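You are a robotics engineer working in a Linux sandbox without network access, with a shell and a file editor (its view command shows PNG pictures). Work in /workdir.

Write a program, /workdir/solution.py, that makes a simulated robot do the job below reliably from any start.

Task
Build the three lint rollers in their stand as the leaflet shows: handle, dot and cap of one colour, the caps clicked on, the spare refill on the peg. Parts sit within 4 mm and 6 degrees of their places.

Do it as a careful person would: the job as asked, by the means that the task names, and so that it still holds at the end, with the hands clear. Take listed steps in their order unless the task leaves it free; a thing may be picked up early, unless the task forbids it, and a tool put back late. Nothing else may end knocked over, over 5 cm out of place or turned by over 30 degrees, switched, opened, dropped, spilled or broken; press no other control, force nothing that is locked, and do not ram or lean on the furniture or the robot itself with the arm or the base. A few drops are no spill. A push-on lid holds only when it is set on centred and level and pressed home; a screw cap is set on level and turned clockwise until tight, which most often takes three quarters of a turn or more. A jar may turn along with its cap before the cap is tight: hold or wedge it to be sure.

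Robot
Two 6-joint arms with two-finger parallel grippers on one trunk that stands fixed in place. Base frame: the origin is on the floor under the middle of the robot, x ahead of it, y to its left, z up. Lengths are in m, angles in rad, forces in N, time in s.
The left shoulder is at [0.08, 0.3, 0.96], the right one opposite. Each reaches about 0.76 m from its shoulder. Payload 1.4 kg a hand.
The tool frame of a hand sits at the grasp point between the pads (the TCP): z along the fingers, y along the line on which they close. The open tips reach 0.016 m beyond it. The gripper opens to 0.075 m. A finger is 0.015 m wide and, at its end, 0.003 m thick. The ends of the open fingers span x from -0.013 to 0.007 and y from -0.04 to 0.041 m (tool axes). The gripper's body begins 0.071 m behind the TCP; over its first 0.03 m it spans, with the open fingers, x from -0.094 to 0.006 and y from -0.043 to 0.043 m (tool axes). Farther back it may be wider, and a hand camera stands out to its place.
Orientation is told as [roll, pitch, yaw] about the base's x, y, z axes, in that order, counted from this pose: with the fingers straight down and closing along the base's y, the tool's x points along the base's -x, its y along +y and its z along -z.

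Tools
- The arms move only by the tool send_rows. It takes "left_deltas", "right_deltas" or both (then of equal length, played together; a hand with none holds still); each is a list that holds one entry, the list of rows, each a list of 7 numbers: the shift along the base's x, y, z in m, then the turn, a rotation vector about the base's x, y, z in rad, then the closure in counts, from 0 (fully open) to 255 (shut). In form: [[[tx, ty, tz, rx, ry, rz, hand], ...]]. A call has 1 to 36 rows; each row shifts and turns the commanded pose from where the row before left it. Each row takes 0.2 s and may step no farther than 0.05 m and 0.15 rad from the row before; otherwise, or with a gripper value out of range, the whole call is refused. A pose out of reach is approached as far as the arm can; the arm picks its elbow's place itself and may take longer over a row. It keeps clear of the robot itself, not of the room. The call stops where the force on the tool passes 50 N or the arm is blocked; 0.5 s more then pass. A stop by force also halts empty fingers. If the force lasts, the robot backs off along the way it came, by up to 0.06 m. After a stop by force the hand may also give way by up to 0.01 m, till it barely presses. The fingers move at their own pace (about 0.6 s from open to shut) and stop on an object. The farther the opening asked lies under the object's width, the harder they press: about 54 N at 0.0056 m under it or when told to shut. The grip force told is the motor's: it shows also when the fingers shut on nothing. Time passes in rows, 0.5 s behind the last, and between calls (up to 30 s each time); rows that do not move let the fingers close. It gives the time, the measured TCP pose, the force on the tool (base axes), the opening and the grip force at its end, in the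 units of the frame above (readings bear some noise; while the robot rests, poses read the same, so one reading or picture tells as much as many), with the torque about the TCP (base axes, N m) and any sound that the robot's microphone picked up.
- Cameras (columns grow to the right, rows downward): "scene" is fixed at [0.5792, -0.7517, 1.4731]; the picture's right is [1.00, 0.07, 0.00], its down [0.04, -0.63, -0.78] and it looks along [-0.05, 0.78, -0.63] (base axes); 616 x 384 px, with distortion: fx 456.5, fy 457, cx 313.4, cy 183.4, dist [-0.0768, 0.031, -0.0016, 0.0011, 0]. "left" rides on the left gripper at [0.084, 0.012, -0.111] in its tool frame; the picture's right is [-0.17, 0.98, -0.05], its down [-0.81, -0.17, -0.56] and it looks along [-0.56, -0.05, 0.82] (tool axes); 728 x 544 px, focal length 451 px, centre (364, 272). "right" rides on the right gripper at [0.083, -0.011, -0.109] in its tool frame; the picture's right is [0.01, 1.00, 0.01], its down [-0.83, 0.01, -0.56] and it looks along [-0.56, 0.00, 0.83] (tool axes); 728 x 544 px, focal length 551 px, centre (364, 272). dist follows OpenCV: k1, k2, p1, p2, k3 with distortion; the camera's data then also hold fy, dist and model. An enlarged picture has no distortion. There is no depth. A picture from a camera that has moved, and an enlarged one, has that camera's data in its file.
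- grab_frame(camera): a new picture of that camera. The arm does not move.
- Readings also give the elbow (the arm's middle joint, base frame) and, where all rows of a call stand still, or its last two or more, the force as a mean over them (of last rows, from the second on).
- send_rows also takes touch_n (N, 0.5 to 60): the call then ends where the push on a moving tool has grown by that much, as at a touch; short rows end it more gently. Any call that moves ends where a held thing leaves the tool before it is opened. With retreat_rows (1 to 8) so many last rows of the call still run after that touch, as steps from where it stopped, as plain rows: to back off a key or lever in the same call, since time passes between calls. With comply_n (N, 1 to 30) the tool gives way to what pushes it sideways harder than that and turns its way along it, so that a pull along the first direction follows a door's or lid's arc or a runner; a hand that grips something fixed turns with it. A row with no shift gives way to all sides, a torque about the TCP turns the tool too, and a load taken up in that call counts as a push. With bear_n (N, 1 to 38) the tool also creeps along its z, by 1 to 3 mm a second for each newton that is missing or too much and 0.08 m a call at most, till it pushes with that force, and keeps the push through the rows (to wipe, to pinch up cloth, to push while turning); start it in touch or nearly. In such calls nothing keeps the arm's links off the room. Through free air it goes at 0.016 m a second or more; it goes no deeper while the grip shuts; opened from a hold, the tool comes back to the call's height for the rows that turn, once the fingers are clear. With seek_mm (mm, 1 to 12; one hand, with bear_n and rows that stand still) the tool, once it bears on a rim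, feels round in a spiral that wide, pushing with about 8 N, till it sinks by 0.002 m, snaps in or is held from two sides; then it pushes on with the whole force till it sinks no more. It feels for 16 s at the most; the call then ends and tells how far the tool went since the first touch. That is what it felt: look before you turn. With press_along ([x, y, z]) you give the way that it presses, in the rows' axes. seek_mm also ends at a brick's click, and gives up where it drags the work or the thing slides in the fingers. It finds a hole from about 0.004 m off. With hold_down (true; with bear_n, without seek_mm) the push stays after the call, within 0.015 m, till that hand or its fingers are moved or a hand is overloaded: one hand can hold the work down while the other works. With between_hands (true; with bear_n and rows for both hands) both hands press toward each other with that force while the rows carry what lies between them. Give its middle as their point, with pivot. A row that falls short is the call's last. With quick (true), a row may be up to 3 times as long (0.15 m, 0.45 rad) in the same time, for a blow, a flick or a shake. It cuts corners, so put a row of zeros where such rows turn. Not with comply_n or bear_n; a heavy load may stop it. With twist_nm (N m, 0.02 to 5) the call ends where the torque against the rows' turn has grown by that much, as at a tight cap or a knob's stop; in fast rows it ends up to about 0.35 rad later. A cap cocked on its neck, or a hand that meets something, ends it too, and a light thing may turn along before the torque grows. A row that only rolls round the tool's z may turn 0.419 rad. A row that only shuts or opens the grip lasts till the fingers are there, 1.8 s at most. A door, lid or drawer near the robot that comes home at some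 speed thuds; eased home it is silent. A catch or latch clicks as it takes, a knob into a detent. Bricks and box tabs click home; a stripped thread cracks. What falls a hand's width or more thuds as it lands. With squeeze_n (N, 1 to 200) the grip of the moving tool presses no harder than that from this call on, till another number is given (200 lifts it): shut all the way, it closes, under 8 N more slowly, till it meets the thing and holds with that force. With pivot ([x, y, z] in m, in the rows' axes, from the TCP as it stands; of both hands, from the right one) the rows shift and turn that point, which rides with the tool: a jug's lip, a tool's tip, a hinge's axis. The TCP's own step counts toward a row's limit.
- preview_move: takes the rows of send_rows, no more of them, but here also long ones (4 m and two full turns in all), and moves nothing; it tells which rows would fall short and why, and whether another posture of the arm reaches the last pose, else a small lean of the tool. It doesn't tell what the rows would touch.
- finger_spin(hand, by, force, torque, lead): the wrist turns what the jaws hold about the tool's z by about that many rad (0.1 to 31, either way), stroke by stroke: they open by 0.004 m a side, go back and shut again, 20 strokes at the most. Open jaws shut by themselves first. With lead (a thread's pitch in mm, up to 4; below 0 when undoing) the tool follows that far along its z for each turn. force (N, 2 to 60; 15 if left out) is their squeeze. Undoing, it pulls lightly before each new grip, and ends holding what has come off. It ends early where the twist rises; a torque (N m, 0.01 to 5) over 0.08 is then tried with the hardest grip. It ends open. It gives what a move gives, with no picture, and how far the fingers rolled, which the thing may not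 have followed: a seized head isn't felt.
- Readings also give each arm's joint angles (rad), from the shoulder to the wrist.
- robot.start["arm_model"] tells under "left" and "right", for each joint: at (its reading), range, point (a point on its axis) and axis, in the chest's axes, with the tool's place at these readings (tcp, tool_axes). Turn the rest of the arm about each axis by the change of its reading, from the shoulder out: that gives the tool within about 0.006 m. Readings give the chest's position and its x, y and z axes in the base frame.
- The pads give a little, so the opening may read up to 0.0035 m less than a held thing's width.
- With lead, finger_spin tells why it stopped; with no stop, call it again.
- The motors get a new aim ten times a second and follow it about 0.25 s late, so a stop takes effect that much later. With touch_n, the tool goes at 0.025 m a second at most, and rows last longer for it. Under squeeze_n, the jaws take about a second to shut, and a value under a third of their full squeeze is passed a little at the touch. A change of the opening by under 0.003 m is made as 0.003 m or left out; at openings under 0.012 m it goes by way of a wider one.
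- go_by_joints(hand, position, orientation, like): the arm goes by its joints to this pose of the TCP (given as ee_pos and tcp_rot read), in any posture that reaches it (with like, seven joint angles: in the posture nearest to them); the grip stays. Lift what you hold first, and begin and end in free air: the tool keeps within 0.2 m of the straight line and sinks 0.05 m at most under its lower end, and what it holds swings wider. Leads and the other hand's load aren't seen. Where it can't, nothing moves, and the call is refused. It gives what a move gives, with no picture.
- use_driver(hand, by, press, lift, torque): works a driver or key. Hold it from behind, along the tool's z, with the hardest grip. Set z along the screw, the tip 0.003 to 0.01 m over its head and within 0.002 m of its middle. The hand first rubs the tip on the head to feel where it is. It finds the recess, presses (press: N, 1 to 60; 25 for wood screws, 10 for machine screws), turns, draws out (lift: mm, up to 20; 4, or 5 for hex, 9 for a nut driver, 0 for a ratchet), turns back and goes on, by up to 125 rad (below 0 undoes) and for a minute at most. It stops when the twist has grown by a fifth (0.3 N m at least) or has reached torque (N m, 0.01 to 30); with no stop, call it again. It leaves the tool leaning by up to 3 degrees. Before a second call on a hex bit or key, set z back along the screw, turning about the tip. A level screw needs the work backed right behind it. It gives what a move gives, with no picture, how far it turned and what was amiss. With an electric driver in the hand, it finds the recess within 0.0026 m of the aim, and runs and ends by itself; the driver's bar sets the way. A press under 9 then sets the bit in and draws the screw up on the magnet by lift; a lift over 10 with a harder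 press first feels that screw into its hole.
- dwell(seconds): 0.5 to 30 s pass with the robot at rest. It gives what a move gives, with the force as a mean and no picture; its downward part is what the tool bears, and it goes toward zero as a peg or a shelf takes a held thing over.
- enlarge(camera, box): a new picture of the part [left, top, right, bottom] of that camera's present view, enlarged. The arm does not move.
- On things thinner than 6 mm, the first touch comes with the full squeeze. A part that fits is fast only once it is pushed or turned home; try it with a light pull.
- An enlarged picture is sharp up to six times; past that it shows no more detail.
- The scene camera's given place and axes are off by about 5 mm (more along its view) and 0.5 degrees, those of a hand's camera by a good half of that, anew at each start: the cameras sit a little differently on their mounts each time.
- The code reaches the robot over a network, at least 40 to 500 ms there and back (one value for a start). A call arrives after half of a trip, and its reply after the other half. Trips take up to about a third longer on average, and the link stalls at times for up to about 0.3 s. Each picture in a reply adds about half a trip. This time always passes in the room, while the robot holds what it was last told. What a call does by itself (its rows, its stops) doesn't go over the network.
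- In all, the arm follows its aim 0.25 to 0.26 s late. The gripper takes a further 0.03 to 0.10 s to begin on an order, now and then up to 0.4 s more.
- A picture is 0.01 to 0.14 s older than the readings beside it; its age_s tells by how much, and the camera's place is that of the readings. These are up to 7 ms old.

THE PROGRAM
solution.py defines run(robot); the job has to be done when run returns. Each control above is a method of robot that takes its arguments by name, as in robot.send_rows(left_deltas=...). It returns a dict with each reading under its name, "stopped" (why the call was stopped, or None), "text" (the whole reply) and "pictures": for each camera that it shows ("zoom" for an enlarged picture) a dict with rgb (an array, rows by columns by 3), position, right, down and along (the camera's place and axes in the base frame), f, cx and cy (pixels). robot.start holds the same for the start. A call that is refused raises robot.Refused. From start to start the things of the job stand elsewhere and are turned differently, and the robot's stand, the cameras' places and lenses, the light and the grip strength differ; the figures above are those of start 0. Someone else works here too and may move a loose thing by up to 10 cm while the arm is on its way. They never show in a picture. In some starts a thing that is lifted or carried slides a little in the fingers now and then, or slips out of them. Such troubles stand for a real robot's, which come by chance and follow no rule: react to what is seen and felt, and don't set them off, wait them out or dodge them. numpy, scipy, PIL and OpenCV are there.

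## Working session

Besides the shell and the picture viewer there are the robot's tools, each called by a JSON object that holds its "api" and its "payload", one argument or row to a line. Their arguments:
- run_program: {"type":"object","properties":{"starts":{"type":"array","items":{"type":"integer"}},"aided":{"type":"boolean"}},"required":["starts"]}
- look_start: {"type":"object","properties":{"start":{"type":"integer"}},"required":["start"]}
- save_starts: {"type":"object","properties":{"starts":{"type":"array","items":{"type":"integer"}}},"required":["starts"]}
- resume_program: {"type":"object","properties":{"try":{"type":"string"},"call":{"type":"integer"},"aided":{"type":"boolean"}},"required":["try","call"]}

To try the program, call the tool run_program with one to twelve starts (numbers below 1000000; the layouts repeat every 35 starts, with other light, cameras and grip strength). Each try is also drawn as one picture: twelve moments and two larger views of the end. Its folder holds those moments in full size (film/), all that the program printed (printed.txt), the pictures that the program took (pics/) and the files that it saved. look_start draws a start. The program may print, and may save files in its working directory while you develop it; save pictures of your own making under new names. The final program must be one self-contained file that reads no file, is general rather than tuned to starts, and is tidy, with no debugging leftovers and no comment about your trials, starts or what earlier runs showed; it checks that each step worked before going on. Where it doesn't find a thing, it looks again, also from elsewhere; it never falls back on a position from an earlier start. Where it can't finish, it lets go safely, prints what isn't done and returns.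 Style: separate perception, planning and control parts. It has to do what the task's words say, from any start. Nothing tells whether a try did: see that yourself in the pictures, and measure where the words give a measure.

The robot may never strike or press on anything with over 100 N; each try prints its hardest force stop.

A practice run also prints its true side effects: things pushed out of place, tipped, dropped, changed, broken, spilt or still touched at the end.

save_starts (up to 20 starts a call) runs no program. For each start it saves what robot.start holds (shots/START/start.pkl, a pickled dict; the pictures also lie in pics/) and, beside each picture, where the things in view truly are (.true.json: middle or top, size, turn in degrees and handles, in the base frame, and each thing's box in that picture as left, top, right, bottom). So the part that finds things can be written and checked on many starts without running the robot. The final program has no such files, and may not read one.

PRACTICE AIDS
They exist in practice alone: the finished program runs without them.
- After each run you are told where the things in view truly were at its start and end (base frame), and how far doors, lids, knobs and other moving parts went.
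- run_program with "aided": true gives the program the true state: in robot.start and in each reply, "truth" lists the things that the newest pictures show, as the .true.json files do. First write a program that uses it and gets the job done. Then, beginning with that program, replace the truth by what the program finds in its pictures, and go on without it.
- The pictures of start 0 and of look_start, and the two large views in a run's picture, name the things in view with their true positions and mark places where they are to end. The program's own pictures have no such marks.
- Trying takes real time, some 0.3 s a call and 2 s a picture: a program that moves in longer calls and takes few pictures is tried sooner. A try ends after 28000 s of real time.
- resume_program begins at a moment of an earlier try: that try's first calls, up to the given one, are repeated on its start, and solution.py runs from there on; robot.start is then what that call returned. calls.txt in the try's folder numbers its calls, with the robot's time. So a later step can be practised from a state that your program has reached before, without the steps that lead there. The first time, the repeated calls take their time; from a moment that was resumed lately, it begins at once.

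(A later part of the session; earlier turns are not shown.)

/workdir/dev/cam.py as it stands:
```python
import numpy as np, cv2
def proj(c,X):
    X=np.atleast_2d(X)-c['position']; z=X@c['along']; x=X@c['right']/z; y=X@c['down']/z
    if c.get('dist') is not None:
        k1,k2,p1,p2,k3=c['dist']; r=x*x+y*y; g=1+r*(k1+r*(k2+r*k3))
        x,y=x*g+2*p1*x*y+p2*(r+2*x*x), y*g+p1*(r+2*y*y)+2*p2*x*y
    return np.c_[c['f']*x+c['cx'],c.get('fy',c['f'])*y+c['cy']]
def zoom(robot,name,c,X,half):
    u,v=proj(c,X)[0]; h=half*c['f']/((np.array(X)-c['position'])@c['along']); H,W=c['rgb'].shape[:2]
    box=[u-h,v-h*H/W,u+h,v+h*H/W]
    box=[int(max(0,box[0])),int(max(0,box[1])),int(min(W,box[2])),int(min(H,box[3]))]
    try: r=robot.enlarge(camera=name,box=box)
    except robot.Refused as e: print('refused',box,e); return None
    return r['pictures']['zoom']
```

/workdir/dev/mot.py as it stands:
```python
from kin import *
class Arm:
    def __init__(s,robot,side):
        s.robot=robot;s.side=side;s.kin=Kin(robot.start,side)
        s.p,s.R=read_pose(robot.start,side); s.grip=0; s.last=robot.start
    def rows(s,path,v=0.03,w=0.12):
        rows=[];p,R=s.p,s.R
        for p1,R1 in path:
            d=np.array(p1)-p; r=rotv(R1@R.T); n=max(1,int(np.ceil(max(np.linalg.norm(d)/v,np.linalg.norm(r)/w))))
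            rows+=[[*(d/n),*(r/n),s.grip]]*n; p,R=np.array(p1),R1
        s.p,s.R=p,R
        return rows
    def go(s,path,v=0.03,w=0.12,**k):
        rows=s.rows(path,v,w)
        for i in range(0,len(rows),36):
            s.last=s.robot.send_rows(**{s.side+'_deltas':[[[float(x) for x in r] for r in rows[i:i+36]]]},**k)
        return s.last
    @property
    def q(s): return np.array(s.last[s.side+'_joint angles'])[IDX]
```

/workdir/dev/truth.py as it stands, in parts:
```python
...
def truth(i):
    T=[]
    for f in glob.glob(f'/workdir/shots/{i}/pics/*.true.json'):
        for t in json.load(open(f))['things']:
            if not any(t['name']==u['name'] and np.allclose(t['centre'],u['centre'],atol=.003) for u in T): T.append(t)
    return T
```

```bash
cd /workdir && cat dev/src/a_geometry.py && cat dev/build.py
```

```text
"""Builds three lint rollers in their stand and puts the spare refill on the peg.

Geometry    poses, the arms' kinematics and the shapes of the kit and the hand.
Perception  fits the shapes' outlines to the pictures. One Kalman filter holds the places of all parts
            together with the errors of the arms and cameras.
Planning    chooses grips, places to regrip, viewpoints and paths that keep clear of everything.
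Control     drives the soft joints to true poses and presses with a given force.
Job         takes the leaflet's steps in their order and checks each of them.
"""
import itertools
from dataclasses import dataclass, field

import cv2
import numpy as np
from scipy.sparse.csgraph import dijkstra
from scipy.spatial.transform import Rotation

# ======================================================================================================
# Geometry
# ======================================================================================================

MM = 0.001
DEG = np.pi / 180
X, Y, Z = np.eye(3)
FINGERS_DOWN = np.diag([-1.0, 1.0, -1.0])
SIDES = ("left", "right")
OTHER = {"left": "right", "right": "left"}
JOINTS = [0, 1, 3, 4, 5, 6]  # the readings list seven joints, of which the third is fixed
FULL_OPENING = 0.075


def length(v):
    return np.linalg.norm(v, axis=-1)


def unit(v):
    v = np.asarray(v, float)
    return v / np.maximum(length(v), 1e-12)[..., None]


def rotation(vector):
    """Rotation matrices of rotation vectors."""
    vector = np.asarray(vector, float)
    angle = length(vector)[..., None, None]
    cross = np.cross(np.eye(3), unit(vector)[..., None, :])
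    return np.eye(3) + np.sin(angle) * cross + (1 - np.cos(angle)) * cross @ cross


def pose(position=(0, 0, 0), axes=np.eye(3)):
    position = np.asarray(position, float)
    result = np.zeros(np.broadcast_shapes(position.shape[:-1], axes.shape[:-2]) + (4, 4))
    result[..., :3, :3], result[..., :3, 3], result[..., 3, 3] = axes, position, 1
    return result


def invert(T):
    axes = np.swapaxes(T[..., :3, :3], -1, -2)
    return pose(-(axes @ T[..., :3, 3:])[..., 0], axes)


def transform(T, points):
    return points @ np.swapaxes(T[..., :3, :3], -1, -2) + T[..., None, :3, 3]


def local(T, point):
    return (point - T[:3, 3]) @ T[:3, :3]


def shifted(T, shift):
    return pose(T[..., :3, 3] + shift, T[..., :3, :3])


def nudged(T, twist):
    """T shifted by twist[:3] and turned about its own origin by twist[3:]."""
    return pose(T[:3, 3] + twist[..., :3], rotation(twist[..., 3:]) @ T[:3, :3])


def twist_between(a, b):
    return np.r_[b[:3, 3] - a[:3, 3], Rotation.from_matrix(b[:3, :3] @ a[:3, :3].T).as_rotvec()]


def aligned(T, axis):
    """T turned the shortest way so that its z lies along the axis."""
    normal = np.cross(T[:3, 2], axis) + 1e-9 * T[:3, 0]
    return nudged(T, np.r_[0, 0, 0, unit(normal) * np.arctan2(length(normal), T[:3, 2] @ axis)])


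def angle_between(a, b):
    return np.arccos(np.clip(np.sum(unit(a) * unit(b), axis=-1), -1, 1))


def hand_axes(heading, pitch):
    """Tool axes with the fingers along the heading, pitched below the horizon, closing level."""
    turn = rotation(np.multiply.outer(heading, Z))
    return turn @ rotation(np.multiply.outer(np.subtract(pitch, np.pi / 2), Y)) @ FINGERS_DOWN


END_OVER_END = pose(axes=rotation(np.pi * X))


class Kinematics:
    """One arm as its motors tell it. Joint vectors and poses may be stacked."""

    def __init__(self, start, side):
        model = start["arm_model"][side]
        chest = pose(start["chest position"], np.array(start["chest axes"]).T)
        self.zero = np.array(model["at"])[JOINTS]
        self.low, self.high = np.array(model["range"])[JOINTS].T
        self.points = transform(chest, np.array(model["point"])[JOINTS])
        self.axes = unit(np.array(model["axis"])[JOINTS] @ chest[:3, :3].T)
        self.tool = chest @ pose(model["tcp"], Rotation.from_matrix(np.array(model["tool_axes"]).T).as_matrix())
        self.wrist = self.points[5] + self.axes[5] * ((self.points[4] - self.points[5]) @ self.axes[5])
        ahead = np.cross(self.axes[1], Z)
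        self.heading = np.arctan2(ahead[1], ahead[0])
        in_plane = [complex((p - self.points[0]) @ ahead, p[2]) for p in (*self.points[1:4], self.wrist)]
        self.shoulder, self.bones = in_plane[0], np.diff(in_plane)
        self.straight = self.zero[2] + np.angle(self.bones[1] / self.bones[0])

    def links(self, q):
        """How each link has moved from the model's posture."""
        turns = rotation((q - self.zero)[..., None] * self.axes)
        steps = pose(self.points - (turns @ self.points[..., None])[..., 0], turns)
        return list(itertools.accumulate(np.moveaxis(steps, -3, 0), np.matmul))

    def forward(self, q):
        return self.links(q)[5] @ self.tool

    def inverse(self, T):
        """Joint angles with the elbow up; NaN where the pose is out of reach."""
        wrist = T[..., :3, :3] @ local(self.tool, self.wrist) + T[..., :3, 3]
        ahead = unit((wrist - self.points[0]) * [1, 1, 0])
        hand = np.exp(1j * np.arctan2(T[..., 2, 2], np.sum(T[..., :3, 2] * ahead, axis=-1)))
        upper, fore, last = abs(self.bones)
        span = np.sum((wrist - self.points[0]) * ahead, axis=-1) + 1j * wrist[..., 2] - last * hand - self.shoulder
        cosine = (upper ** 2 + abs(span) ** 2 - fore ** 2) / (2 * upper * abs(span))
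        elbow = upper * np.exp(1j * (np.angle(span) + np.arccos(np.clip(cosine, -1, 1))))
        pitch = [-np.angle(now / before) for now, before in zip((elbow, span - elbow, hand), self.bones)]
        swing = np.arctan2(ahead[..., 1], ahead[..., 0]) - self.heading
        carried = rotation(swing[..., None] * Z) @ rotation(pitch[2][..., None] * self.axes[1])
        rest = np.swapaxes(carried, -1, -2) @ T[..., :3, :3] @ self.tool[:3, :3].T
        yaw_axis, roll_axis = self.axes[4:]
        across = np.cross(yaw_axis, roll_axis)
        yaw = np.arctan2(rest @ roll_axis @ across, rest @ roll_axis @ roll_axis)
        roll = np.arctan2(rest @ across @ yaw_axis, rest @ yaw_axis @ yaw_axis)
        q = self.zero + np.stack([swing * self.axes[0, 2], pitch[0], pitch[1] - pitch[0], pitch[2] - pitch[1],
                                  yaw, roll], axis=-1)
        return np.where((abs(cosine) < 1)[..., None], q, np.nan)

    def jacobian(self, q, point):
        """Twist of a point on the hand for a unit turn of each joint."""
        links = np.array(self.links(q))
        axes = (links[:, :3, :3] @ self.axes[..., None])[..., 0]
        pivots = transform(links, self.points[:, None])[:, 0]
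        return np.r_[np.cross(axes, point - pivots).T, axes.T]

    def gravity(self, q):
        """Rough torques of the arm's own weight on its joints."""
        links = np.array(self.links(q))
        p = self.points
        centres = np.array([p[0], (p[1] + p[2]) / 2, (p[2] + p[3]) / 2, p[4], p[5], (p[5] + self.tool[:3, 3]) / 2])
        centres = transform(links, centres[:, None])[:, 0]
        joints = self.jacobian(q, np.zeros(3))
        rise = joints[2][:, None] + np.cross(joints[3:].T[:, None], centres)[..., 2]
        return -9.81 * np.triu(rise) @ [0, 1.5, 1.0, 0.47, 0.4, 0.7]


class Lathe:
    """A surface turned about z. Its profile (radius, height in mm) runs with the material on its left."""

    def __init__(self, profile, creases=(), at=(0, 0, 0)):
        self.profile = np.array(profile) * MM
        self.creases = creases  # corners of the profile that show as a line when both their sides are seen
        self.at = np.array(at) * MM
        steps = np.diff(self.profile, axis=0)
        self.lengths = length(steps)
        self.normals = unit(steps[:, ::-1] * [1, -1])

    def contour(self, eye, spacing):
        """Points, tangents and outward normals of the lines that are seen from the eye."""
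        eye = eye - self.at
        away = max(np.hypot(*eye[:2]), 1e-6)
        rows = []  # radius, height, angle from the eye's side, normal (radial, axial), whether it runs round
        for (start, end), normal, size in zip(itertools.pairwise(self.profile), self.normals, self.lengths):
            count = int(size / spacing + 0.3)
            cosine = (start[0] - normal[1] * (eye[2] - start[1]) / normal[0]) / away if normal[0] > 0.3 else 1
            if abs(cosine) < 1:
                for k, sign in itertools.product(range(count), (1, -1)):
                    rows.append([[*(start + (end - start) * (k + 0.5) / count), sign * np.arccos(cosine), *normal, 0]])
        for corner, (before, after) in enumerate(itertools.pairwise(self.normals), 1):
            radius, height = self.profile[corner]
            angles = np.linspace(0, 2 * np.pi, max(8, int(2 * np.pi * radius / spacing)), endpoint=False)
            facing = [n[0] * (away * np.cos(angles) - radius) + n[1] * (eye[2] - height) > 0 for n in (before, after)]
            convex = before[0] * after[1] > before[1] * after[0]
            keep = (facing[0] != facing[1]) & convex | facing[0] & facing[1] & (corner in self.creases)
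            ring = np.tile([radius, height, 0, *unit(before + after), 1], (keep.sum(), 1))
            ring[:, 2] = angles[keep]
            rows.append(ring)
        radius, height, angle, radial, axial, runs_round = np.concatenate(rows).T[..., None]
        angle = angle + np.arctan2(eye[1], eye[0])
        out = np.cos(angle) * X + np.sin(angle) * Y
        tangents = np.where(runs_round, np.cross(Z, out), radial * Z - axial * out)
        return self.at + radius * out + height * Z, tangents, radial * out + axial * Z

    def hides(self, eye, points):
        """Whether the surface lies between the eye and each point."""
        rays, eye = points - eye, eye - self.at
        (r0, z0), (r1, z1) = self.profile[:-1].T, self.profile[1:].T
        rise = np.where(z1 == z0, 1e-5, z1 - z0)
        slope = (r1 - r0) / rise
        radius, growth = r0 + slope * (eye[2] - z0), slope * rays[:, 2:]
        a = np.sum(rays[:, :2] ** 2, axis=1)[:, None] - growth ** 2
        b = (rays[:, :2] @ eye[:2])[:, None] - radius * growth
        square = b * b - a * (eye[:2] @ eye[:2] - radius ** 2)
        t = (np.multiply.outer([1, -1], np.sqrt(abs(square))) - b) / a
        along = (eye[2] + t * rays[:, 2:] - z0) / rise
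        return ((square > 0) & (t > 0) & (t < 1) & (along >= 0) & (along <= 1)).any(axis=(0, 2))


class Plate:
    """A plate with rounded edges that lies on z = 0 (sizes in mm)."""

    def __init__(self, size, rounding):
        self.half, self.rounding = np.array(size) * MM / 2, rounding * MM
        self.centre = self.half * Z

    def contour(self, eye, spacing):
        rows = [np.zeros((0, 3, 3))]
        for side, face in itertools.product((X, -X, Y, -Y), (Z, -Z)):
            tangent = np.cross(side, face)
            middle = self.centre + (side + face) * (self.half - self.rounding)
            normal = unit(np.cross(tangent, eye - middle))
            if (normal @ side) * (normal @ face) > 0:
                normal *= np.sign(normal @ side)
                reach = abs(tangent) @ self.half - 2 * self.rounding
                rows.append([[middle + self.rounding * normal + k * tangent, tangent, normal]
                             for k in np.arange(-reach, reach, 2 * spacing)])
        return np.swapaxes(np.concatenate(rows), 0, 1)

    def hides(self, eye, points):
        normals = np.r_[np.eye(3), -np.eye(3)]
        return crosses_solid(normals, normals @ self.centre + np.tile(self.half - self.rounding / 2, 2), eye, points)


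def crosses_solid(normals, offsets, eye, points):
    """Whether the sight lines from the eye to the points pass through a convex solid."""
    slopes = (points - eye) @ normals.T + 1e-12
    t = (offsets - normals @ eye) / slopes
    return np.where(slopes < 0, t, 0).max(axis=1).clip(0) < np.where(slopes > 0, t, 1).min(axis=1).clip(None, 1)


@dataclass
class Shape:
    """A kind of part at its nominal size; the kit's common scale is measured at run time."""
    surfaces: list
    hull: np.ndarray  # upright cylinders that contain it: x, y, bottom, top, radius

    def __post_init__(self):
        self.hull = np.array(self.hull) * MM
        self.top, self.radius = self.hull[:, 3].max(), self.hull[:, 4].max()
        self.reach = np.max(length(self.hull[:, :2]) + np.hypot(self.top, self.hull[:, 4]))


SOCKETS = np.array([(4.8, 101.0, 0), (4.8, 33.67, 0), (4.8, -33.67, 0)])
DOTS = SOCKETS + (-31.7, 0, 11.2)
PEG = np.array((4.8, -101.0, 0))
PLATE_TOP, SOCKET_TOP, PEG_TOP = 11.2, 40.0, 53.5
FLANGE_TOP = -3.8  # above the handle's middle
CAP_DEPTH = 7.0  # how far the rod goes into the cap
BOARD_THICKNESS = 5.8 * MM

SHAPES = {
    "handle": Shape(
        [Lathe([(0, -100), (7.5, -100), (9.5, -98), (9.5, -70), (10.4, -66), (11.7, -47), (10.8, -29), (8.9, -15),
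                (9.3, -7.6), (21, -7.6), (22.2, -6.1), (22.2, FLANGE_TOP), (3.65, FLANGE_TOP), (3.65, 97),
                (1.8, 100), (0, 100)])],
        [(0, 0, -100, -7.6, 11.5), (0, 0, -7.6, FLANGE_TOP, 22.3), (0, 0, FLANGE_TOP, 100, 3.7)]),
    "drum": Shape(
        [Lathe([(4.1, 0), (4.1, -46), (5.8, -48), (15.5, -48), (17.4, -45.5), (17.4, 45.5), (15.5, 48), (5.8, 48),
                (4.1, 46), (4.1, 0)], creases=(2, 7))],
        [(0, 0, -48, 48, 17.4)]),
    "refill": Shape(
        [Lathe([(18.4, 0), (18.4, -48), (22.6, -48), (22.6, 48), (18.4, 48), (18.4, 0)], creases=(1, 4))],
        [(0, 0, -48, 48, 22.6)]),
    "cap": Shape(
        [Lathe([(0, -7.7), (21, -7.7), (21, -5), (12, -4.5), (12, 6.6), (10.6, 7.8), (0, 7.8)])],
        [(0, 0, -7.7, -4.7, 21), (0, 0, -4.7, 7.7, 12)]),
    "stand": Shape(
        [Plate((80.5, 269, PLATE_TOP), 2)]
        + [Lathe([(0, PLATE_TOP), (14.7, PLATE_TOP), (14.7, SOCKET_TOP), (11.7, SOCKET_TOP), (9.7, SOCKET_TOP - 1.4),
                  (9.7, PLATE_TOP)], creases=(2, 4), at=socket) for socket in SOCKETS]
        + [Lathe([(0, 0), (7.55, 0), (7.55, 0.3), (0, 0.3)], at=dot) for dot in DOTS]
        + [Lathe([(0, PLATE_TOP), (16.9, PLATE_TOP), (16.9, 47), (13.5, PEG_TOP), (0, PEG_TOP)], at=PEG)],
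        [(x, y, 0, SOCKET_TOP, 14.7) for x, y, _ in SOCKETS] + [(*PEG[:2], 0, PEG_TOP, 17)]),
}


def finger_balls():
    """Balls (x, y, z, radius) that fill a finger, in tool axes with y counted from its pad."""
    rows = [(14, -5, 2), (9.5, -8, 2), (4.5, -11, 2.5), (-1, -15, 2.8), (-7.5, -19, 3.5), (-15, -23, 5),
            (-25, -28, 7), (-37, -37, 10), (-54, -66, 14)]
    balls = [(x, radius, z, radius) for z, back, radius in rows
             for x in np.linspace(6.5 - radius, back, 2 + int((6.5 - radius - back) / (2.6 * radius)))]
    return np.array(balls + [(-84, 14, -64, 12)]) * MM


FINGER_BALLS = finger_balls()
PALM_BALLS = MM * np.array([(x, y, -80, 19) for x in (-7, -32, -57, -81) for y in (-31, -10, 10, 31)]
                           + [(-44, 0, z, 33) for z in (-112, -135, -158, -180)] + [(-78, 0, -105, 22)])


def hand_balls(opening, camera):
    """Balls that fill the hand and its camera, in tool axes."""
    finger = FINGER_BALLS + [0, opening / 2, 0, 0]
    housing = camera[:3, 3] - 0.013 * camera[:3, 2]
    bracket = np.linspace([-0.012, 0, housing[2], 0.009], [*housing, 0.009], 7, endpoint=False)
    return np.r_[finger, finger * [1, -1, 1, 1], PALM_BALLS, bracket, [[*housing, 0.021]]]


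def arm_balls(kinematics):
    """For some links, the balls that fill them in the model's posture."""
    shoulder, elbow, pitch_joint = kinematics.points[1:4]
    above = unit(np.cross(pitch_joint - elbow, kinematics.axes[1]))
    motor = kinematics.wrist + 0.058 * unit(kinematics.points[4] - kinematics.wrist)
    return {1: np.linspace([*shoulder, 0.05], [*elbow, 0.05], 5)[2:],
            2: np.linspace([*(elbow + 0.055 * above), 0.045], [*pitch_joint, 0.047], 6),
            3: np.array([[*motor, 0.05]])}


def move_balls(T, balls):
    centres = transform(T, balls[..., :3])
    return np.concatenate([centres, np.broadcast_to(balls[..., 3:], centres.shape[:-1] + (1,))], axis=-1)


def hand_hides(eye, points, opening, margin):
    """Whether the fingers or the palm lie between the eye and the points (all in tool axes)."""
    palm = np.r_[np.eye(3), -np.eye(3)], np.array([0.008, 0.045, -0.062, 0.095, 0.045, 0.1]) + margin
    hidden = crosses_solid(*palm, eye, points)
    normals = np.array([X, Z, -Z, (-0.76, 0, 0.65), -Y, (0, 0.955, 0.297)])
    offsets = np.array([0.006, 0.016, 0.071, 0.0145, -opening / 2, 0.955 * opening / 2 + 0.0076]) + margin
    for mirror in (1, -1):
        hidden |= crosses_solid(normals * [1, mirror, 1], offsets, eye, points)
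    return hidden
import glob,sys
def source(): return '\n\n'.join(open(f).read() for f in sorted(glob.glob('/workdir/dev/src/*.py')))
if __name__=='__main__':
    s=source(); open('/workdir/dev/sol.py','w').write(s)
    if len(sys.argv)>1:
        if sys.argv[1]!='final': s+='\n\n'+open('/workdir/dev/'+sys.argv[1]).read()
        open('/workdir/solution.py','w').write(s)
```

```bash
cd /workdir && cat dev/exp.py dev/truth.py dev/vis0.py; cat solution.py
```

```text
import sys; sys.path.insert(0,'/workdir/dev')
from mot import *
from cam import *
from PIL import Image
np.set_printoptions(suppress=True,linewidth=200,precision=4)
CAL={'left':([-0.06,-0.34,0.05,-0.43,-0.45,0.09],[0,.05,.06,.33,.45,0],[.22,.7,-.87],[.1,-.54,0]),
     'right':([-0.2,-0.14,0.78,-2.8,0.03,-2.92],[0,.04,-.04,.35,.81,0],[-9.06,3.23,.98],[.06,-.66,0])}
BAND=np.array([6,13,14,8,9,9])*1e-3
class CArm(Arm):
    bias=np.zeros(6)
    def true(s,q):
        off,sag,bt,br=map(np.array,CAL[s.side]); tp,tR,P,A=s.kin.fk(q,True)
        masses=[(1.5,(P[1]+P[2])/2,1),(1.0,(P[2]+P[3])/2,2),(.47,P[4],3),(.4,P[5],4),(.7,tp+tR@[-.044,0,-.09],5)]
        tau=np.array([sum(A[j]@np.cross(c-P[j],[0,0,-9.81*m]) for m,c,l in masses if l>=j) for j in range(6)])
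        p,R=s.kin.fk(q+np.radians(off+sag*tau)); B=rotm(np.radians(br))
        return P[0]+B@(p-P[0])+bt/1000,B@R
    def solve(s,p,R):
        a,B=np.array(p,float),R
        for i in range(5):
            q=s.kin.ik(a,B); assert s.kin.margin(q)>0,(p,q)
            tp,tR=s.true(q); a=a+p-tp; B=R@tR.T@B
        return q
    @property
    def qq(s): return s.kin.ik(*read_pose(s.last,s.side))
    def now(s): return s.true(s.qq)
    def to(s,*poses,**k): return s.go([s.kin.fk(s.solve(np.array(p),R)+s.bias) for p,R in poses],**k)
    def settle(s,p,R,n=2):
        q=s.solve(np.array(p),R)
        for i in range(n):
            s.go([s.kin.fk(q+s.bias+BAND*(-1)**i*1.5*(1-i/12)) for i in range(13)])
            s.bias=s.bias+(q-s.qq)*(1 if i==0 else .5)
        return (s.now()[0]-p)*1000
    def hand(s,w,**k):
        s.grip=255*(1-w/.075); s.go([(s.p,s.R)]*2,**k); return s.last[s.side+'_gripper_width'],s.last[s.side+'_grasp_force']
    def say(s):
        r=s.last; return s.now()[0],r[s.side+'_ft_force'],r[s.side+'_gripper_width'],r['stopped'],{k:v for k,v in r.items() if not k.startswith(('left','right','chest','t','pic','stopped'))}
class Lab:
    def __init__(s,robot):
        import pickle
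        s.robot=robot; s.f=open('out.txt','w'); s.sc=pickle.load(open('/workdir/shots/0/start.pkl','rb'))['pictures']['scene']; s.n=0
    def log(s,*a): print(*a,file=s.f,flush=True)
    def see(s,X,name,half=.16):
        u,v=proj(s.sc,X)[0]; h=half*s.sc['f']/((np.array(X)-s.sc['position'])@s.sc['along'])
        r=s.robot.enlarge(camera='scene',box=[int(u-h),int(max(0,v-h*.62)),int(u+h),int(min(384,v+h*.62))]); Image.fromarray(r['pictures']['zoom']['rgb']).save(f'z{s.n:02d}.png'); s.n+=1
        T=[t for t in r['truth'] if name in t['name']]
        if T:
            t=min(T,key=lambda t:np.linalg.norm(np.array(t['centre'])-X)); s.log('   see',s.n-1,t['name'],t['centre'],'tilt',t['tilt'],t['foot_top_z']); return np.array(t['centre'])
KP=np.array([80,80,80,10,10,10.])
def push(a,p,R,F,at=None,n=8,amp=1.0):
    q=a.solve(np.array(p),R); tp,tR,P,A=a.kin.fk(q,True); at=tp if at is None else tp+at
    dq=np.cross(A,at-P)@np.array(F)/KP
    return a.go([a.kin.fk(q+a.bias+dq*min(1,(i+1)/3)+BAND*amp*(-1)**i*(i<n-1)) for i in range(n)])
import json,glob,numpy as np
def truth(i):
    T=[]
    for f in glob.glob(f'/workdir/shots/{i}/pics/*.true.json'):
        for t in json.load(open(f))['things']:
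            if not any(t['name']==u['name'] and np.allclose(t['centre'],u['centre'],atol=.003) for u in T): T.append(t)
    return T
import numpy as np, cv2
from kin import *
def frame(a):
    a=unit(a); x=unit(np.cross([0,1,0] if abs(a[1])<.9 else [1,0,0],a)); return np.c_[x,np.cross(a,x),a]
class Lathe:
    def __init__(s,prof,creases=(),at=(0,0,0),closed=False):
        s.v=np.array(prof,float)/1000; s.creases=creases; s.at=np.array(at,float)/1000
        d=np.diff(s.v,axis=0); s.len=np.hypot(*d.T); s.n=np.c_[d[:,1],-d[:,0]]/s.len[:,None]
    def contour(s,eye,step):
        """points, tangents, outward normals, crease flag, id"""
        c=eye-s.at; cr=max(np.hypot(c[0],c[1]),1e-6); a0=np.arctan2(c[1],c[0]); out=[]
        def add(r,z,phi,t,n,crease,i,w):
            e=np.c_[np.cos(phi+a0),np.sin(phi+a0),0*phi]
            T=np.cross(UP,e) if t is None else t[0]*e+t[1]*UP
            out.append(np.c_[s.at+e*np.reshape(r,(-1,1))+UP*np.reshape(z,(-1,1)),T,n[0]*e+n[1]*UP,crease+0*phi,i+0*phi,w+0*phi])
        for i,(n,l) in enumerate(zip(s.n,s.len)):
            k=int(l/step+.3)
            if n[0]>.3 and k:
                cs=(s.v[i,0]-n[1]*(c[2]-s.v[i,1])/n[0])/cr
                if abs(cs)<1:
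                    w=(np.arange(k)+.5)/k; v=s.v[i]+w[:,None]*(s.v[i+1]-s.v[i])
                    for sg in(1,-1): add(v[:,0],v[:,1],np.full(k,sg*np.arccos(cs)),(-n[1],n[0]),n,0,i,w)
        for i in range(1,len(s.v)-1):
            r,z=s.v[i]; k=max(8,int(2*np.pi*r/step)); phi=(np.arange(k)+.5)*2*np.pi/k
            f=[n[0]*(cr*np.cos(phi)-r)+n[1]*(c[2]-z)>0 for n in s.n[i-1:i+1]]
            convex=s.n[i-1,0]*s.n[i,1]-s.n[i-1,1]*s.n[i,0]>0
            keep=((f[0]!=f[1])&convex)|(f[0]&f[1]&(i in s.creases))
            if keep.any(): add(r,z,phi[keep],None,unit(s.n[i-1]+s.n[i]),(f[0]&f[1])[keep],i,0)
        return np.vstack(out)
    def hides(s,eye,X):
        o=eye-s.at; d=X-eye; (r0,z0),(r1,z1)=s.v[:-1].T,s.v[1:].T
        z1=np.where(abs(z1-z0)<1e-6,z0+1e-6,z1); k=(r1-r0)/(z1-z0)
        g=r0+k*(o[2]-z0); h=k*d[:,2:]
        A=(d[:,:2]**2).sum(1)[:,None]-h*h; B=(d[:,:2]@o[:2])[:,None]-g*h; C=o[:2]@o[:2]-g*g
        D=B*B-A*C; q=np.sqrt(np.maximum(D,0)); hit=np.zeros(len(X),bool)
        for sg in(1,-1):
            t=(-B+sg*q)/A; w=(o[2]+t*d[:,2:]-z0)/(z1-z0)
            hit|=((D>0)&(t>0)&(t<1)&(w>=0)&(w<=1)).any(1)
        return hit
HANDLE=[Lathe([(0,0),(7.3,0),(9.3,2),(9.3,30),(10.2,34),(11.7,53),(10.7,71),(8.6,85),(9.3,92),(21.3,92),(22.5,93.5),(22.5,96.5),(3.7,96.5),(3.7,197),(1.8,200),(0,200)],at=(0,0,-100))]
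DRUM=[Lathe([(4.5,2),(6.5,0),(16.7,0),(16.7,96),(6.5,96),(4.5,94),(4.5,2)],creases=(2,3),at=(0,0,-48))]
REFILL=[Lathe([(18,48),(18,0),(21.8,0),(21.8,96),(18,96),(18,48)],creases=(1,4),at=(0,0,-48))]
CAP=[Lathe([(0,0),(20,0),(20,2),(11,2.5),(11,14),(9.6,15.3),(0,15.3)],at=(0,0,-7.65))]
def stand(pitch=66.5,off=6.5,dot=-26,plate=12,top=37,peg=-99.75):
    S=[]
    for y in(1.5*pitch,.5*pitch,-.5*pitch):
        S.append(Lathe([(0,plate),(14.7,plate),(14.7,top),(12,top),(9.9,top-2),(9.9,plate)],creases=(2,4),at=(off,y,0)))
    for y in(1.5*pitch,.5*pitch,-.5*pitch):
        S.append(Lathe([(0,plate),(7.8,plate),(7.8,plate+.3),(0,plate+.3)],at=(dot,y,0)))
    S.append(Lathe([(0,plate),(16.6,plate),(16.6,44),(13.5,54),(0,54)],at=(off,peg,0)))
    return S
STAND=stand()
class Body:
    def __init__(s,name,shape,p,R,scale): s.name=name;s.shape=shape;s.p=np.array(p,float);s.R=R;s.s=scale
class Pic:
    def __init__(s,c):
        s.rgb=c['rgb']; s.p=np.array(c['position'],float); s.R=Rot.from_matrix(np.c_[c['right'],c['down'],c['along']]).as_matrix()
        s.f,s.c=c['f'],np.array([c['cx'],c['cy']])-.5
        if c.get('dist') is not None:
            K=np.array([[s.f,0,s.c[0]],[0,c['fy'],s.c[1]],[0,0,1]]); K2=K.copy(); K2[1,1]=s.f
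            s.rgb=cv2.undistort(s.rgb,K,np.array(c['dist']),None,K2)
        s.h,s.w=s.rgb.shape[:2]; s.img=cv2.GaussianBlur(s.rgb.astype(np.float32),(0,0),.7); s.fields={}
    def project(s,X):
        Y=(X-s.p)@s.R; return s.f*Y[...,:2]/np.maximum(Y[...,2:],1e-3)+s.c,Y[...,2]
    def field(s,level):
        if level not in s.fields:
            im=np.log(s.img+25)
            for _ in range(level): im=cv2.pyrDown(im)
            im=im-.6*im.mean(2,keepdims=True)
            gx,gy=cv2.Scharr(im,-1,1,0)/32,cv2.Scharr(im,-1,0,1)/32
            a,b,c=(gx*gx).sum(2),(gy*gy).sum(2),(gx*gy).sum(2)
            s.fields[level]=np.dstack([a-b,2*c])/(a+b+.018**2)[...,None]
        return s.fields[level]
def sample(im,uv):
    uv=uv.astype(np.float32); return cv2.remap(im,uv,None,cv2.INTER_LINEAR,borderMode=cv2.BORDER_CONSTANT)
def hand_hides(eye,X,width,grow=.004):
    """eye, X in the tool frame"""
    hit=np.zeros(len(X),bool); d=X-eye; w=width/2
    solids=[[(1,0,0,.008),(-1,0,0,.095),(0,1,0,.045),(0,-1,0,.045),(0,0,1,-.062),(0,0,-1,.1)]]
    for sg in(1,-1):
        solids.append([(1,0,0,.006),(0,0,1,.016),(0,0,-1,.071),(-.76,0,.65,.0145),(0,-sg,0,-w),(0,.955*sg,.297,.955*(w+.003)+.297*.016)])
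    for S in solids:
        S=np.array(S); num=S[:,3]+grow-S[:,:3]@eye; den=d@S[:,:3].T+1e-12; t=num/den
        hit|=np.maximum(np.where(den<0,t,0).max(1),0)<np.minimum(np.where(den>0,t,1).min(1),1)
    return hit
def outline(pic,b,bodies,hand=None,px=5):
    eye=b.R.T@(pic.p-b.p)/b.s; step=max(.0012,px*np.linalg.norm(eye)/pic.f)
    Cs=[l.contour(eye,step) for l in b.shape]; part=np.concatenate([np.full(len(c),i) for i,c in enumerate(Cs)]); C=np.vstack(Cs)
    X=b.p+b.s*C[:,:3]@b.R.T; T=C[:,3:6]@b.R.T; N=C[:,6:9]@b.R.T
    uv,z=pic.project(X); ok=(z>.03)&(uv[:,0]>4)&(uv[:,1]>4)&(uv[:,0]<pic.w-5)&(uv[:,1]<pic.h-5)
    if ok.sum()<5: return None
    Y=X+.0002*N
    for o in bodies:
        for l in o.shape: ok&=~l.hides(o.R.T@(pic.p-o.p)/o.s,(Y-o.p)@o.R/o.s)
    if hand is not None: ok&=~hand_hides(hand[1].T@(pic.p-hand[0]),(X-hand[0])@hand[1],hand[2])
    if ok.sum()<5: return None
    X,T,N,uv,z,C,part=X[ok],T[ok],N[ok],uv[ok],z[ok],C[ok],part[ok]
    D=(pic.f*pic.R.T[None,:2]-(uv-pic.c)[:,:,None]*pic.R[:,2])/z[:,None,None]
    t=np.einsum('nij,nj->ni',D,T); n=np.c_[t[:,1],-t[:,0]]/np.linalg.norm(t,axis=1)[:,None]
    n*=np.where((np.einsum('nij,nj->ni',D,N)*n).sum(1)<0,-1,1)[:,None]
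    return dict(X=X,uv=uv,n=n,D=D,z=z,C=C,part=part)
def edges(pic,uv,n,reach):
    o=np.arange(-np.ceil(reach)-2,np.ceil(reach)+2.1,.5); t=np.c_[-n[:,1],n[:,0]]
    P=sum(sample(pic.img,uv[:,None]+o[None,:,None]*n[:,None]+k*t[:,None]) for k in(-1.5,0,1.5))/3
    g=P[:,2:]-P[:,:-2]; g=np.linalg.norm(g-.5*g.mean(2,keepdims=True),axis=2); o=o[2:-2]
    a,b,c=g[:,:-2],g[:,1:-1],g[:,2:]; peak=(b>=a)&(b>c)
    pos=o+.25*(a-c)/np.minimum(a-2*b+c,-1e-6); st=b/(P[:,2:-2].mean(2)+25)
    sc=peak*st/(st+.06)*np.exp(-.5*(o/reach)**2*2); k=sc.argmax(1); i=np.arange(len(k))
    return np.where(peak[i,k],pos[i,k],0),np.where(peak[i,k],st[i,k],0)
def bodies_from_truth(T):
    B=[]; s=[t['size'][2] for t in T if 'handle' in t['name']][0]/.2
    for t in T:
        n=t['name']; c=np.array(t['centre']); y=np.radians(t.get('yaw',0))
        if 'handle' in n: B.append(Body(n,HANDLE,c,frame([-np.sin(y),np.cos(y),0]),s))
        elif n=='roller stand': B.append(Body(n,STAND,[c[0],c[1],t['foot_top_z'][0]],rotm([0,0,y+np.pi/2]),s))
        elif t.get('tilt',1)==0:
            for k,sh in(('drum',DRUM),('refill',REFILL),('cap',CAP)):
                if k in n: B.append(Body(n,sh,c,np.eye(3),s))
    return B
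def camJ(pic,o): return np.concatenate([-o['D'],np.cross(o['D'],(o['X']-pic.p)[:,None])],axis=2)
def cat(L): 
    L=[l for l in L if l]; return {k:np.concatenate([l[k] for l in L]) for k in L[0]}
def draw(pic,outs,k=1):
    im=cv2.resize(pic.rgb,None,fx=k,fy=k,interpolation=cv2.INTER_CUBIC)
    for o in outs:
        if o:
            for u in o['uv']: cv2.circle(im,tuple(np.round(((u+.5)*k-.5)*16).astype(int)),14,(255,0,255),-1,cv2.LINE_AA,4)
    return im
import sys; sys.path.insert(0,'/workdir/dev')
from exp import *
def run(robot):
    lab=Lab(robot); log=lab.log; L=CArm(robot,'left'); R=CArm(robot,'right'); s=1.019
    yaw=np.radians(2.3); ax=rotm([0,0,yaw])[:,0]; c=np.array([.514,.205,.769])
    sock=np.array([.572,.026,.743])+rotm([0,0,yaw])@np.array([.0048,.03367,.040])*s
    g=c+ax*.014; G=tool_R(yaw,np.pi/2)
    L.grip=130; L.to((g+[-.05,0,.12],G),(g+[0,0,.03],G)); log(L.settle(g+[0,0,.025],G)); log(L.settle(g+[0,0,.002],G,1))
    log('grip',L.hand(0)); lab.see(c,'teal roller')
    L.to((g+[0,0,.05],G),v=.01); log(L.say()); lab.see(c+[0,0,.05],'teal roller')
    az=-.45; H=tool_R(az,0); top=sock+[0,0,.116]
    L.to((g+[0,0,.15],tool_R(0,.8)),(top+[0,0,.06],H)); log(L.settle(top+[0,0,.008],H)); log(L.say()); m=lab.see(top,'teal roller'); log('want',sock)
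    top[:2]+=(L.now()[0]-m)[:2]
    def trial(A,top,H,name,offs,look):
        for off in offs:
            t=top+[0,off,0]; log('off',off,A.settle(t+[0,0,.005],H)); push(A,t,H,[0,0,-3]); p=A.now()[0]; log('  ->',(p-top)*1000,np.degrees(rotv(A.now()[1]@H.T)),A.say()[1:]); lab.see(top+look,name,.08)
            if p[2]<top[2]-.005: break
    trial(L,top,H,'teal roller',[.003,.002,.0015,.001,.0005,0],[0,0,-.1])
    L.to((top+[0,0,-.028],H),v=.003); log(L.say())
    log('open',L.hand(.04),L.say()); lab.see(top,'teal roller')
    L.to((top+[0,0,.0],H),(top+[-.02,.01,.11],tool_R(az,.3)),([.4,.25,1.05],tool_R(az,.8)))
    m=lab.see(top,'teal roller'); tip=m+[0,0,.102]
    for name,c,w,h,pitch in(('drum',[.471,-.151,.792],.06,.032,.42),('refill',[.496,-.252,.792],.068,.032,.42)):
        c=np.array(c); az=np.arctan2(c[1]+.3,c[0]-.06)+(.0 if name=='drum' else -.3); G=tool_R(az,pitch); g=c+[0,0,h]
        R.grip=255*(1-w/.075); R.to((g+[0,0,.2],G),(g+[0,0,.05],G)); log(R.settle(g+[0,0,.04],G)); R.to((g,G),v=.01); log(R.settle(g,G,1))
        log('grip',R.hand(0,squeeze_n=20 if name=='refill' else 200)); lab.see(c,name)
        R.to((g+[0,0,.13],G),v=.02); log(R.say()); lab.see(c+[0,0,.13],name)
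        H=tool_R(.6,pitch); top=tip+[0,0,.049+h]
        R.to((g+[0,0,.23],G),(top+[0,0,.015],H)); log(R.settle(top+[0,0,.008],H)); log(R.say()); m=lab.see(top-[0,0,.05],name); log('want',tip)
        top[:2]+=(R.now()[0]-m)[:2]; trial(R,top,H,name,[.004,.003,.002,.0015,.001,.0005,0],[0,0,-.06])
        for dz in(-.016,-.03,-.06,-.09,-.104):
            R.to((top+[0,0,dz],H),v=.003); log(dz,R.say()); lab.see(top+[0,0,-.05+dz],name) if dz in(-.016,-.104) else 0
        log('open',R.hand(w),R.say()); R.to((top,H),([.4,-.2,1.05],tool_R(.3,.8))); lab.see(top-[0,0,.15],name)
    c=np.array([.444,.022,.751]); pitch=.8; G=tool_R(-.6,pitch); g=c+[0,0,.0045]-G[:,2]*.012; name='teal end'
    L.grip=100; L.to((g+[0,0,.2],G),(g+[0,0,.05],G)); log(L.settle(g+[0,0,.025],G)); L.to((g+[0,0,.006],G),v=.005); log(L.settle(g+[0,0,.001],G,1)); log(L.say())
    log('grip',L.hand(0)); lab.see(c,name,.08); Image.fromarray(robot.grab_frame(camera='left')['pictures']['left']['rgb']).save('c0.png')
    L.to((g+[0,0,.05],G),v=.01); L.to((g+[0,0,.24],G)); log(L.say()); m=lab.see(c+[0,0,.24],name,.08); Image.fromarray(robot.grab_frame(camera='left')['pictures']['left']['rgb']).save('c1.png')
    p,Rn=L.now(); rel=Rn.T@(m-p); H=tool_R(-.45,pitch); top=tip+[0,0,.008]-H@rel
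    L.to((top+[0,0,.02],H)); log(L.settle(top+[0,0,.006],H)); lab.see(tip,name,.08)
    for F in(2,4,8,12,16,20,26):
        push(L,top-[0,0,.003],H,[0,0,-F],H@rel,amp=1 if F<5 else 0); log(F,(L.now()[0]-top)*1000,np.degrees(rotv(L.now()[1]@H.T)),L.say()[1:]); lab.see(tip,name,.08)
    push(L,top-[0,0,.005],H,[0,0,0],amp=0)
    log('open',L.hand(.05),L.say()); L.to((top+[-.03,0,.03],H)); lab.see(tip,name,.08)
```

View /workdir/start0/pics/000_scene.png

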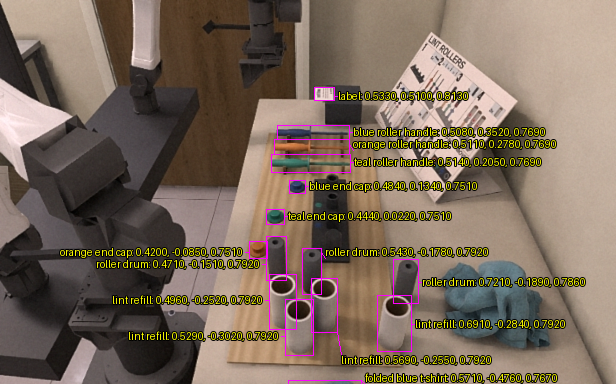

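```bash
cd /workdir && cat > dev/top.py <<'EOF'
import sys; sys.path.insert(0,'/workdir/dev')
from truth import *
import cv2
ims=[]
for i in range(20):
    T=truth(i); im=np.full((260,440,3),255,np.uint8); k=400
    P=lambda x,y:(int(200-y*k),int(260-(x-.2)*k))
    for t in T:
        n=t['name']; x,y,z=t['centre']; yaw=np.radians(t.get('yaw',0)); tilt=t.get('tilt',0)
        col=(0,128,255) if 'orange' in n else (128,128,0) if 'teal' in n else (255,0,0) if 'blue' in n else (0,0,0) if 'drum' in n else (150,150,150)
        d=np.array([-np.sin(yaw),np.cos(yaw)])
        if 'handle' in n: cv2.line(im,P(x-.1*d[0],y-.1*d[1]),P(x+.1*d[0],y+.1*d[1]),col,4)
        elif n=='roller stand':
            e=np.array([np.cos(yaw),np.sin(yaw)]); cv2.polylines(im,[np.array([P(*(np.array([x,y])+a*.134*e+b*.04*d)) for a,b in((1,1),(1,-1),(-1,-1),(-1,1))])],True,(0,0,0))
        elif 'drum' in n or 'refill' in n or 'cap' in n:
            r=.0174 if 'drum' in n else .0226 if 'refill' in n else .021
            if tilt>45: cv2.line(im,P(x-.03*d[0],y-.03*d[1]),P(x+.03*d[0],y+.03*d[1]),col,int(2*r*k))
            else: cv2.circle(im,P(x,y),int(r*k),col,-1)
            if tilt>3: cv2.circle(im,P(x,y),3,(0,0,255),-1)
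    for sy in(.3,-.3):
        for r in(.49,.7): cv2.circle(im,P(.06,sy),int(r*k),(200,220,200),1)
    cv2.putText(im,f'{i} n={sum(any(w in t["name"] for w in("handle","drum","refill","cap")) for t in T)}',(5,20),0,.6,(0,0,0)); cv2.rectangle(im,(0,0),(439,259),(0,0,0))
    ims.append(im)
cv2.imwrite('/tmp/top.png',np.vstack([np.hstack(ims[i:i+4]) for i in range(0,20,4)]))
EOF
python3 dev/top.py; python3 -c "
import sys; sys.path.insert(0,'dev')
from truth import *
for i in (2,17,13):
  for t in truth(i): 
    if t.get('tilt',0)>3 or 'shirt' in t['name']: print(i,t)
"
```

```text
2 {'name': 'orange roller handle', 'centre': [0.437, 0.194, 0.761], 'size': [0.046, 0.046, 0.203], 'yaw': -84.0, 'tilt': 92, 'foot_top_z': [0.734, 0.787], 'box': [223, 258, 341, 293]}
2 {'name': 'teal roller handle', 'centre': [0.435, 0.111, 0.763], 'size': [0.046, 0.046, 0.203], 'yaw': -91.0, 'tilt': 90, 'foot_top_z': [0.74, 0.786], 'box': [263, 236, 367, 276]}
2 {'name': 'roller drum', 'centre': [0.66, -0.275, 0.75], 'size': [0.036, 0.034, 0.097], 'yaw': -90.0, 'tilt': 90, 'foot_top_z': [0.726, 0.773], 'box': [308, 174, 347, 194]}
2 {'name': 'lint refill', 'centre': [0.62, -0.395, 0.783], 'size': [0.046, 0.045, 0.097], 'yaw': 89.0, 'tilt': 8, 'foot_top_z': [0.732, 0.835], 'box': [357, 143, 375, 183]}
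2 {'name': 'blue roller handle', 'centre': [0.44, 0.267, 0.761], 'size': [0.046, 0.046, 0.203], 'yaw': -83.0, 'tilt': 92, 'foot_top_z': [0.734, 0.787], 'box': [186, 274, 308, 315]}
2 {'name': 'folded blue t-shirt', 'centre': [0.435, -0.578, 0.761], 'corners': [[0.334, -0.64, 0.759], [0.508, -0.666, 0.768], [0.512, -0.5, 0.768], [0.338, -0.511, 0.761]], 'top_z': 0.772, 'box': [426, 159, 472, 179]}
2 {'name': 'folded blue t-shirt', 'centre': [0.429, -0.572, 0.742], 'corners': [[0.497, -0.663, 0.732], [0.532, -0.524, 0.747], [0.335, -0.501, 0.742], [0.326, -0.63, 0.739]], 'top_z': 0.752, 'box': [426, 174, 470, 188]}
17 {'name': 'orange roller handle', 'centre': [0.523, 0.186, 0.773], 'size': [0.046, 0.046, 0.205], 'yaw': -94.0, 'tilt': 90, 'foot_top_z': [0.749, 0.796], 'box': [272, 258, 339, 298]}
17 {'name': 'teal roller handle', 'centre': [0.527, 0.124, 0.77], 'size': [0.046, 0.046, 0.205], 'yaw': -86.0, 'tilt': 91, 'foot_top_z': [0.745, 0.796], 'box': [279, 243, 349, 272]}
17 {'name': 'roller drum', 'centre': [0.718, -0.397, 0.759], 'size': [0.036, 0.034, 0.098], 'yaw': 83.0, 'tilt': 90, 'foot_top_z': [0.742, 0.776], 'box': [311, 104, 338, 123]}
17 {'name': 'blue roller handle', 'centre': [0.529, 0.26, 0.773], 'size': [0.046, 0.046, 0.205], 'yaw': -94.0, 'tilt': 90, 'foot_top_z': [0.749, 0.796], 'box': [257, 281, 327, 324]}
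17 {'name': 'lint refill', 'centre': [0.731, -0.356, 0.767], 'size': [0.046, 0.045, 0.098], 'yaw': 73.0, 'tilt': 87, 'foot_top_z': [0.737, 0.797], 'box': [301, 107, 331, 130]}
17 {'name': 'folded blue t-shirt', 'centre': [0.504, -0.583, 0.771], 'corners': [[0.569, -0.678, 0.778], [0.609, -0.539, 0.777], [0.413, -0.508, 0.771], [0.399, -0.637, 0.768]], 'top_z': 0.781, 'box': [368, 77, 426, 118]}
17 {'name': 'folded blue t-shirt', 'centre': [0.499, -0.577, 0.751], 'corners': [[0.559, -0.674, 0.742], [0.605, -0.538, 0.757], [0.411, -0.498, 0.752], [0.391, -0.626, 0.749]], 'top_z': 0.761, 'box': [368, 96, 426, 124]}
13 {'name': 'orange roller handle', 'centre': [0.512, 0.21, 0.772], 'size': [0.045, 0.045, 0.199], 'yaw': -94.0, 'tilt': 90, 'foot_top_z': [0.749, 0.794], 'box': [261, 282, 354, 305]}
13 {'name': 'teal roller handle', 'centre': [0.507, 0.139, 0.772], 'size': [0.045, 0.045, 0.199], 'yaw': -94.0, 'tilt': 90, 'foot_top_z': [0.749, 0.794], 'box': [271, 256, 359, 277]}
13 {'name': 'blue roller handle', 'centre': [0.517, 0.282, 0.772], 'size': [0.045, 0.045, 0.199], 'yaw': -94.0, 'tilt': 90, 'foot_top_z': [0.749, 0.794], 'box': [251, 311, 348, 337]}
13 {'name': 'lint refill', 'centre': [0.668, -0.266, 0.792], 'size': [0.045, 0.044, 0.096], 'yaw': -6.0, 'tilt': 9, 'foot_top_z': [0.741, 0.843], 'box': [270, 129, 291, 164]}
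13 {'name': 'orange end cap', 'centre': [0.659, -0.17, 0.754], 'size': [0.042, 0.04, 0.015], 'yaw': 164.0, 'tilt': 14, 'foot_top_z': [0.74, 0.767], 'box': [271, 173, 285, 184]}
13 {'name': 'folded blue t-shirt', 'centre': [0.521, -0.539, 0.77], 'corners': [[0.446, -0.63, 0.768], [0.618, -0.599, 0.777], [0.599, -0.456, 0.776], [0.407, -0.507, 0.771]], 'top_z': 0.781, 'box': [310, 93, 364, 126]}
13 {'name': 'folded blue t-shirt', 'centre': [0.513, -0.535, 0.751], 'corners': [[0.435, -0.623, 0.749], [0.607, -0.599, 0.742], [0.595, -0.456, 0.757], [0.401, -0.498, 0.752]], 'top_z': 0.761, 'box': [313, 110, 360, 131]}
```

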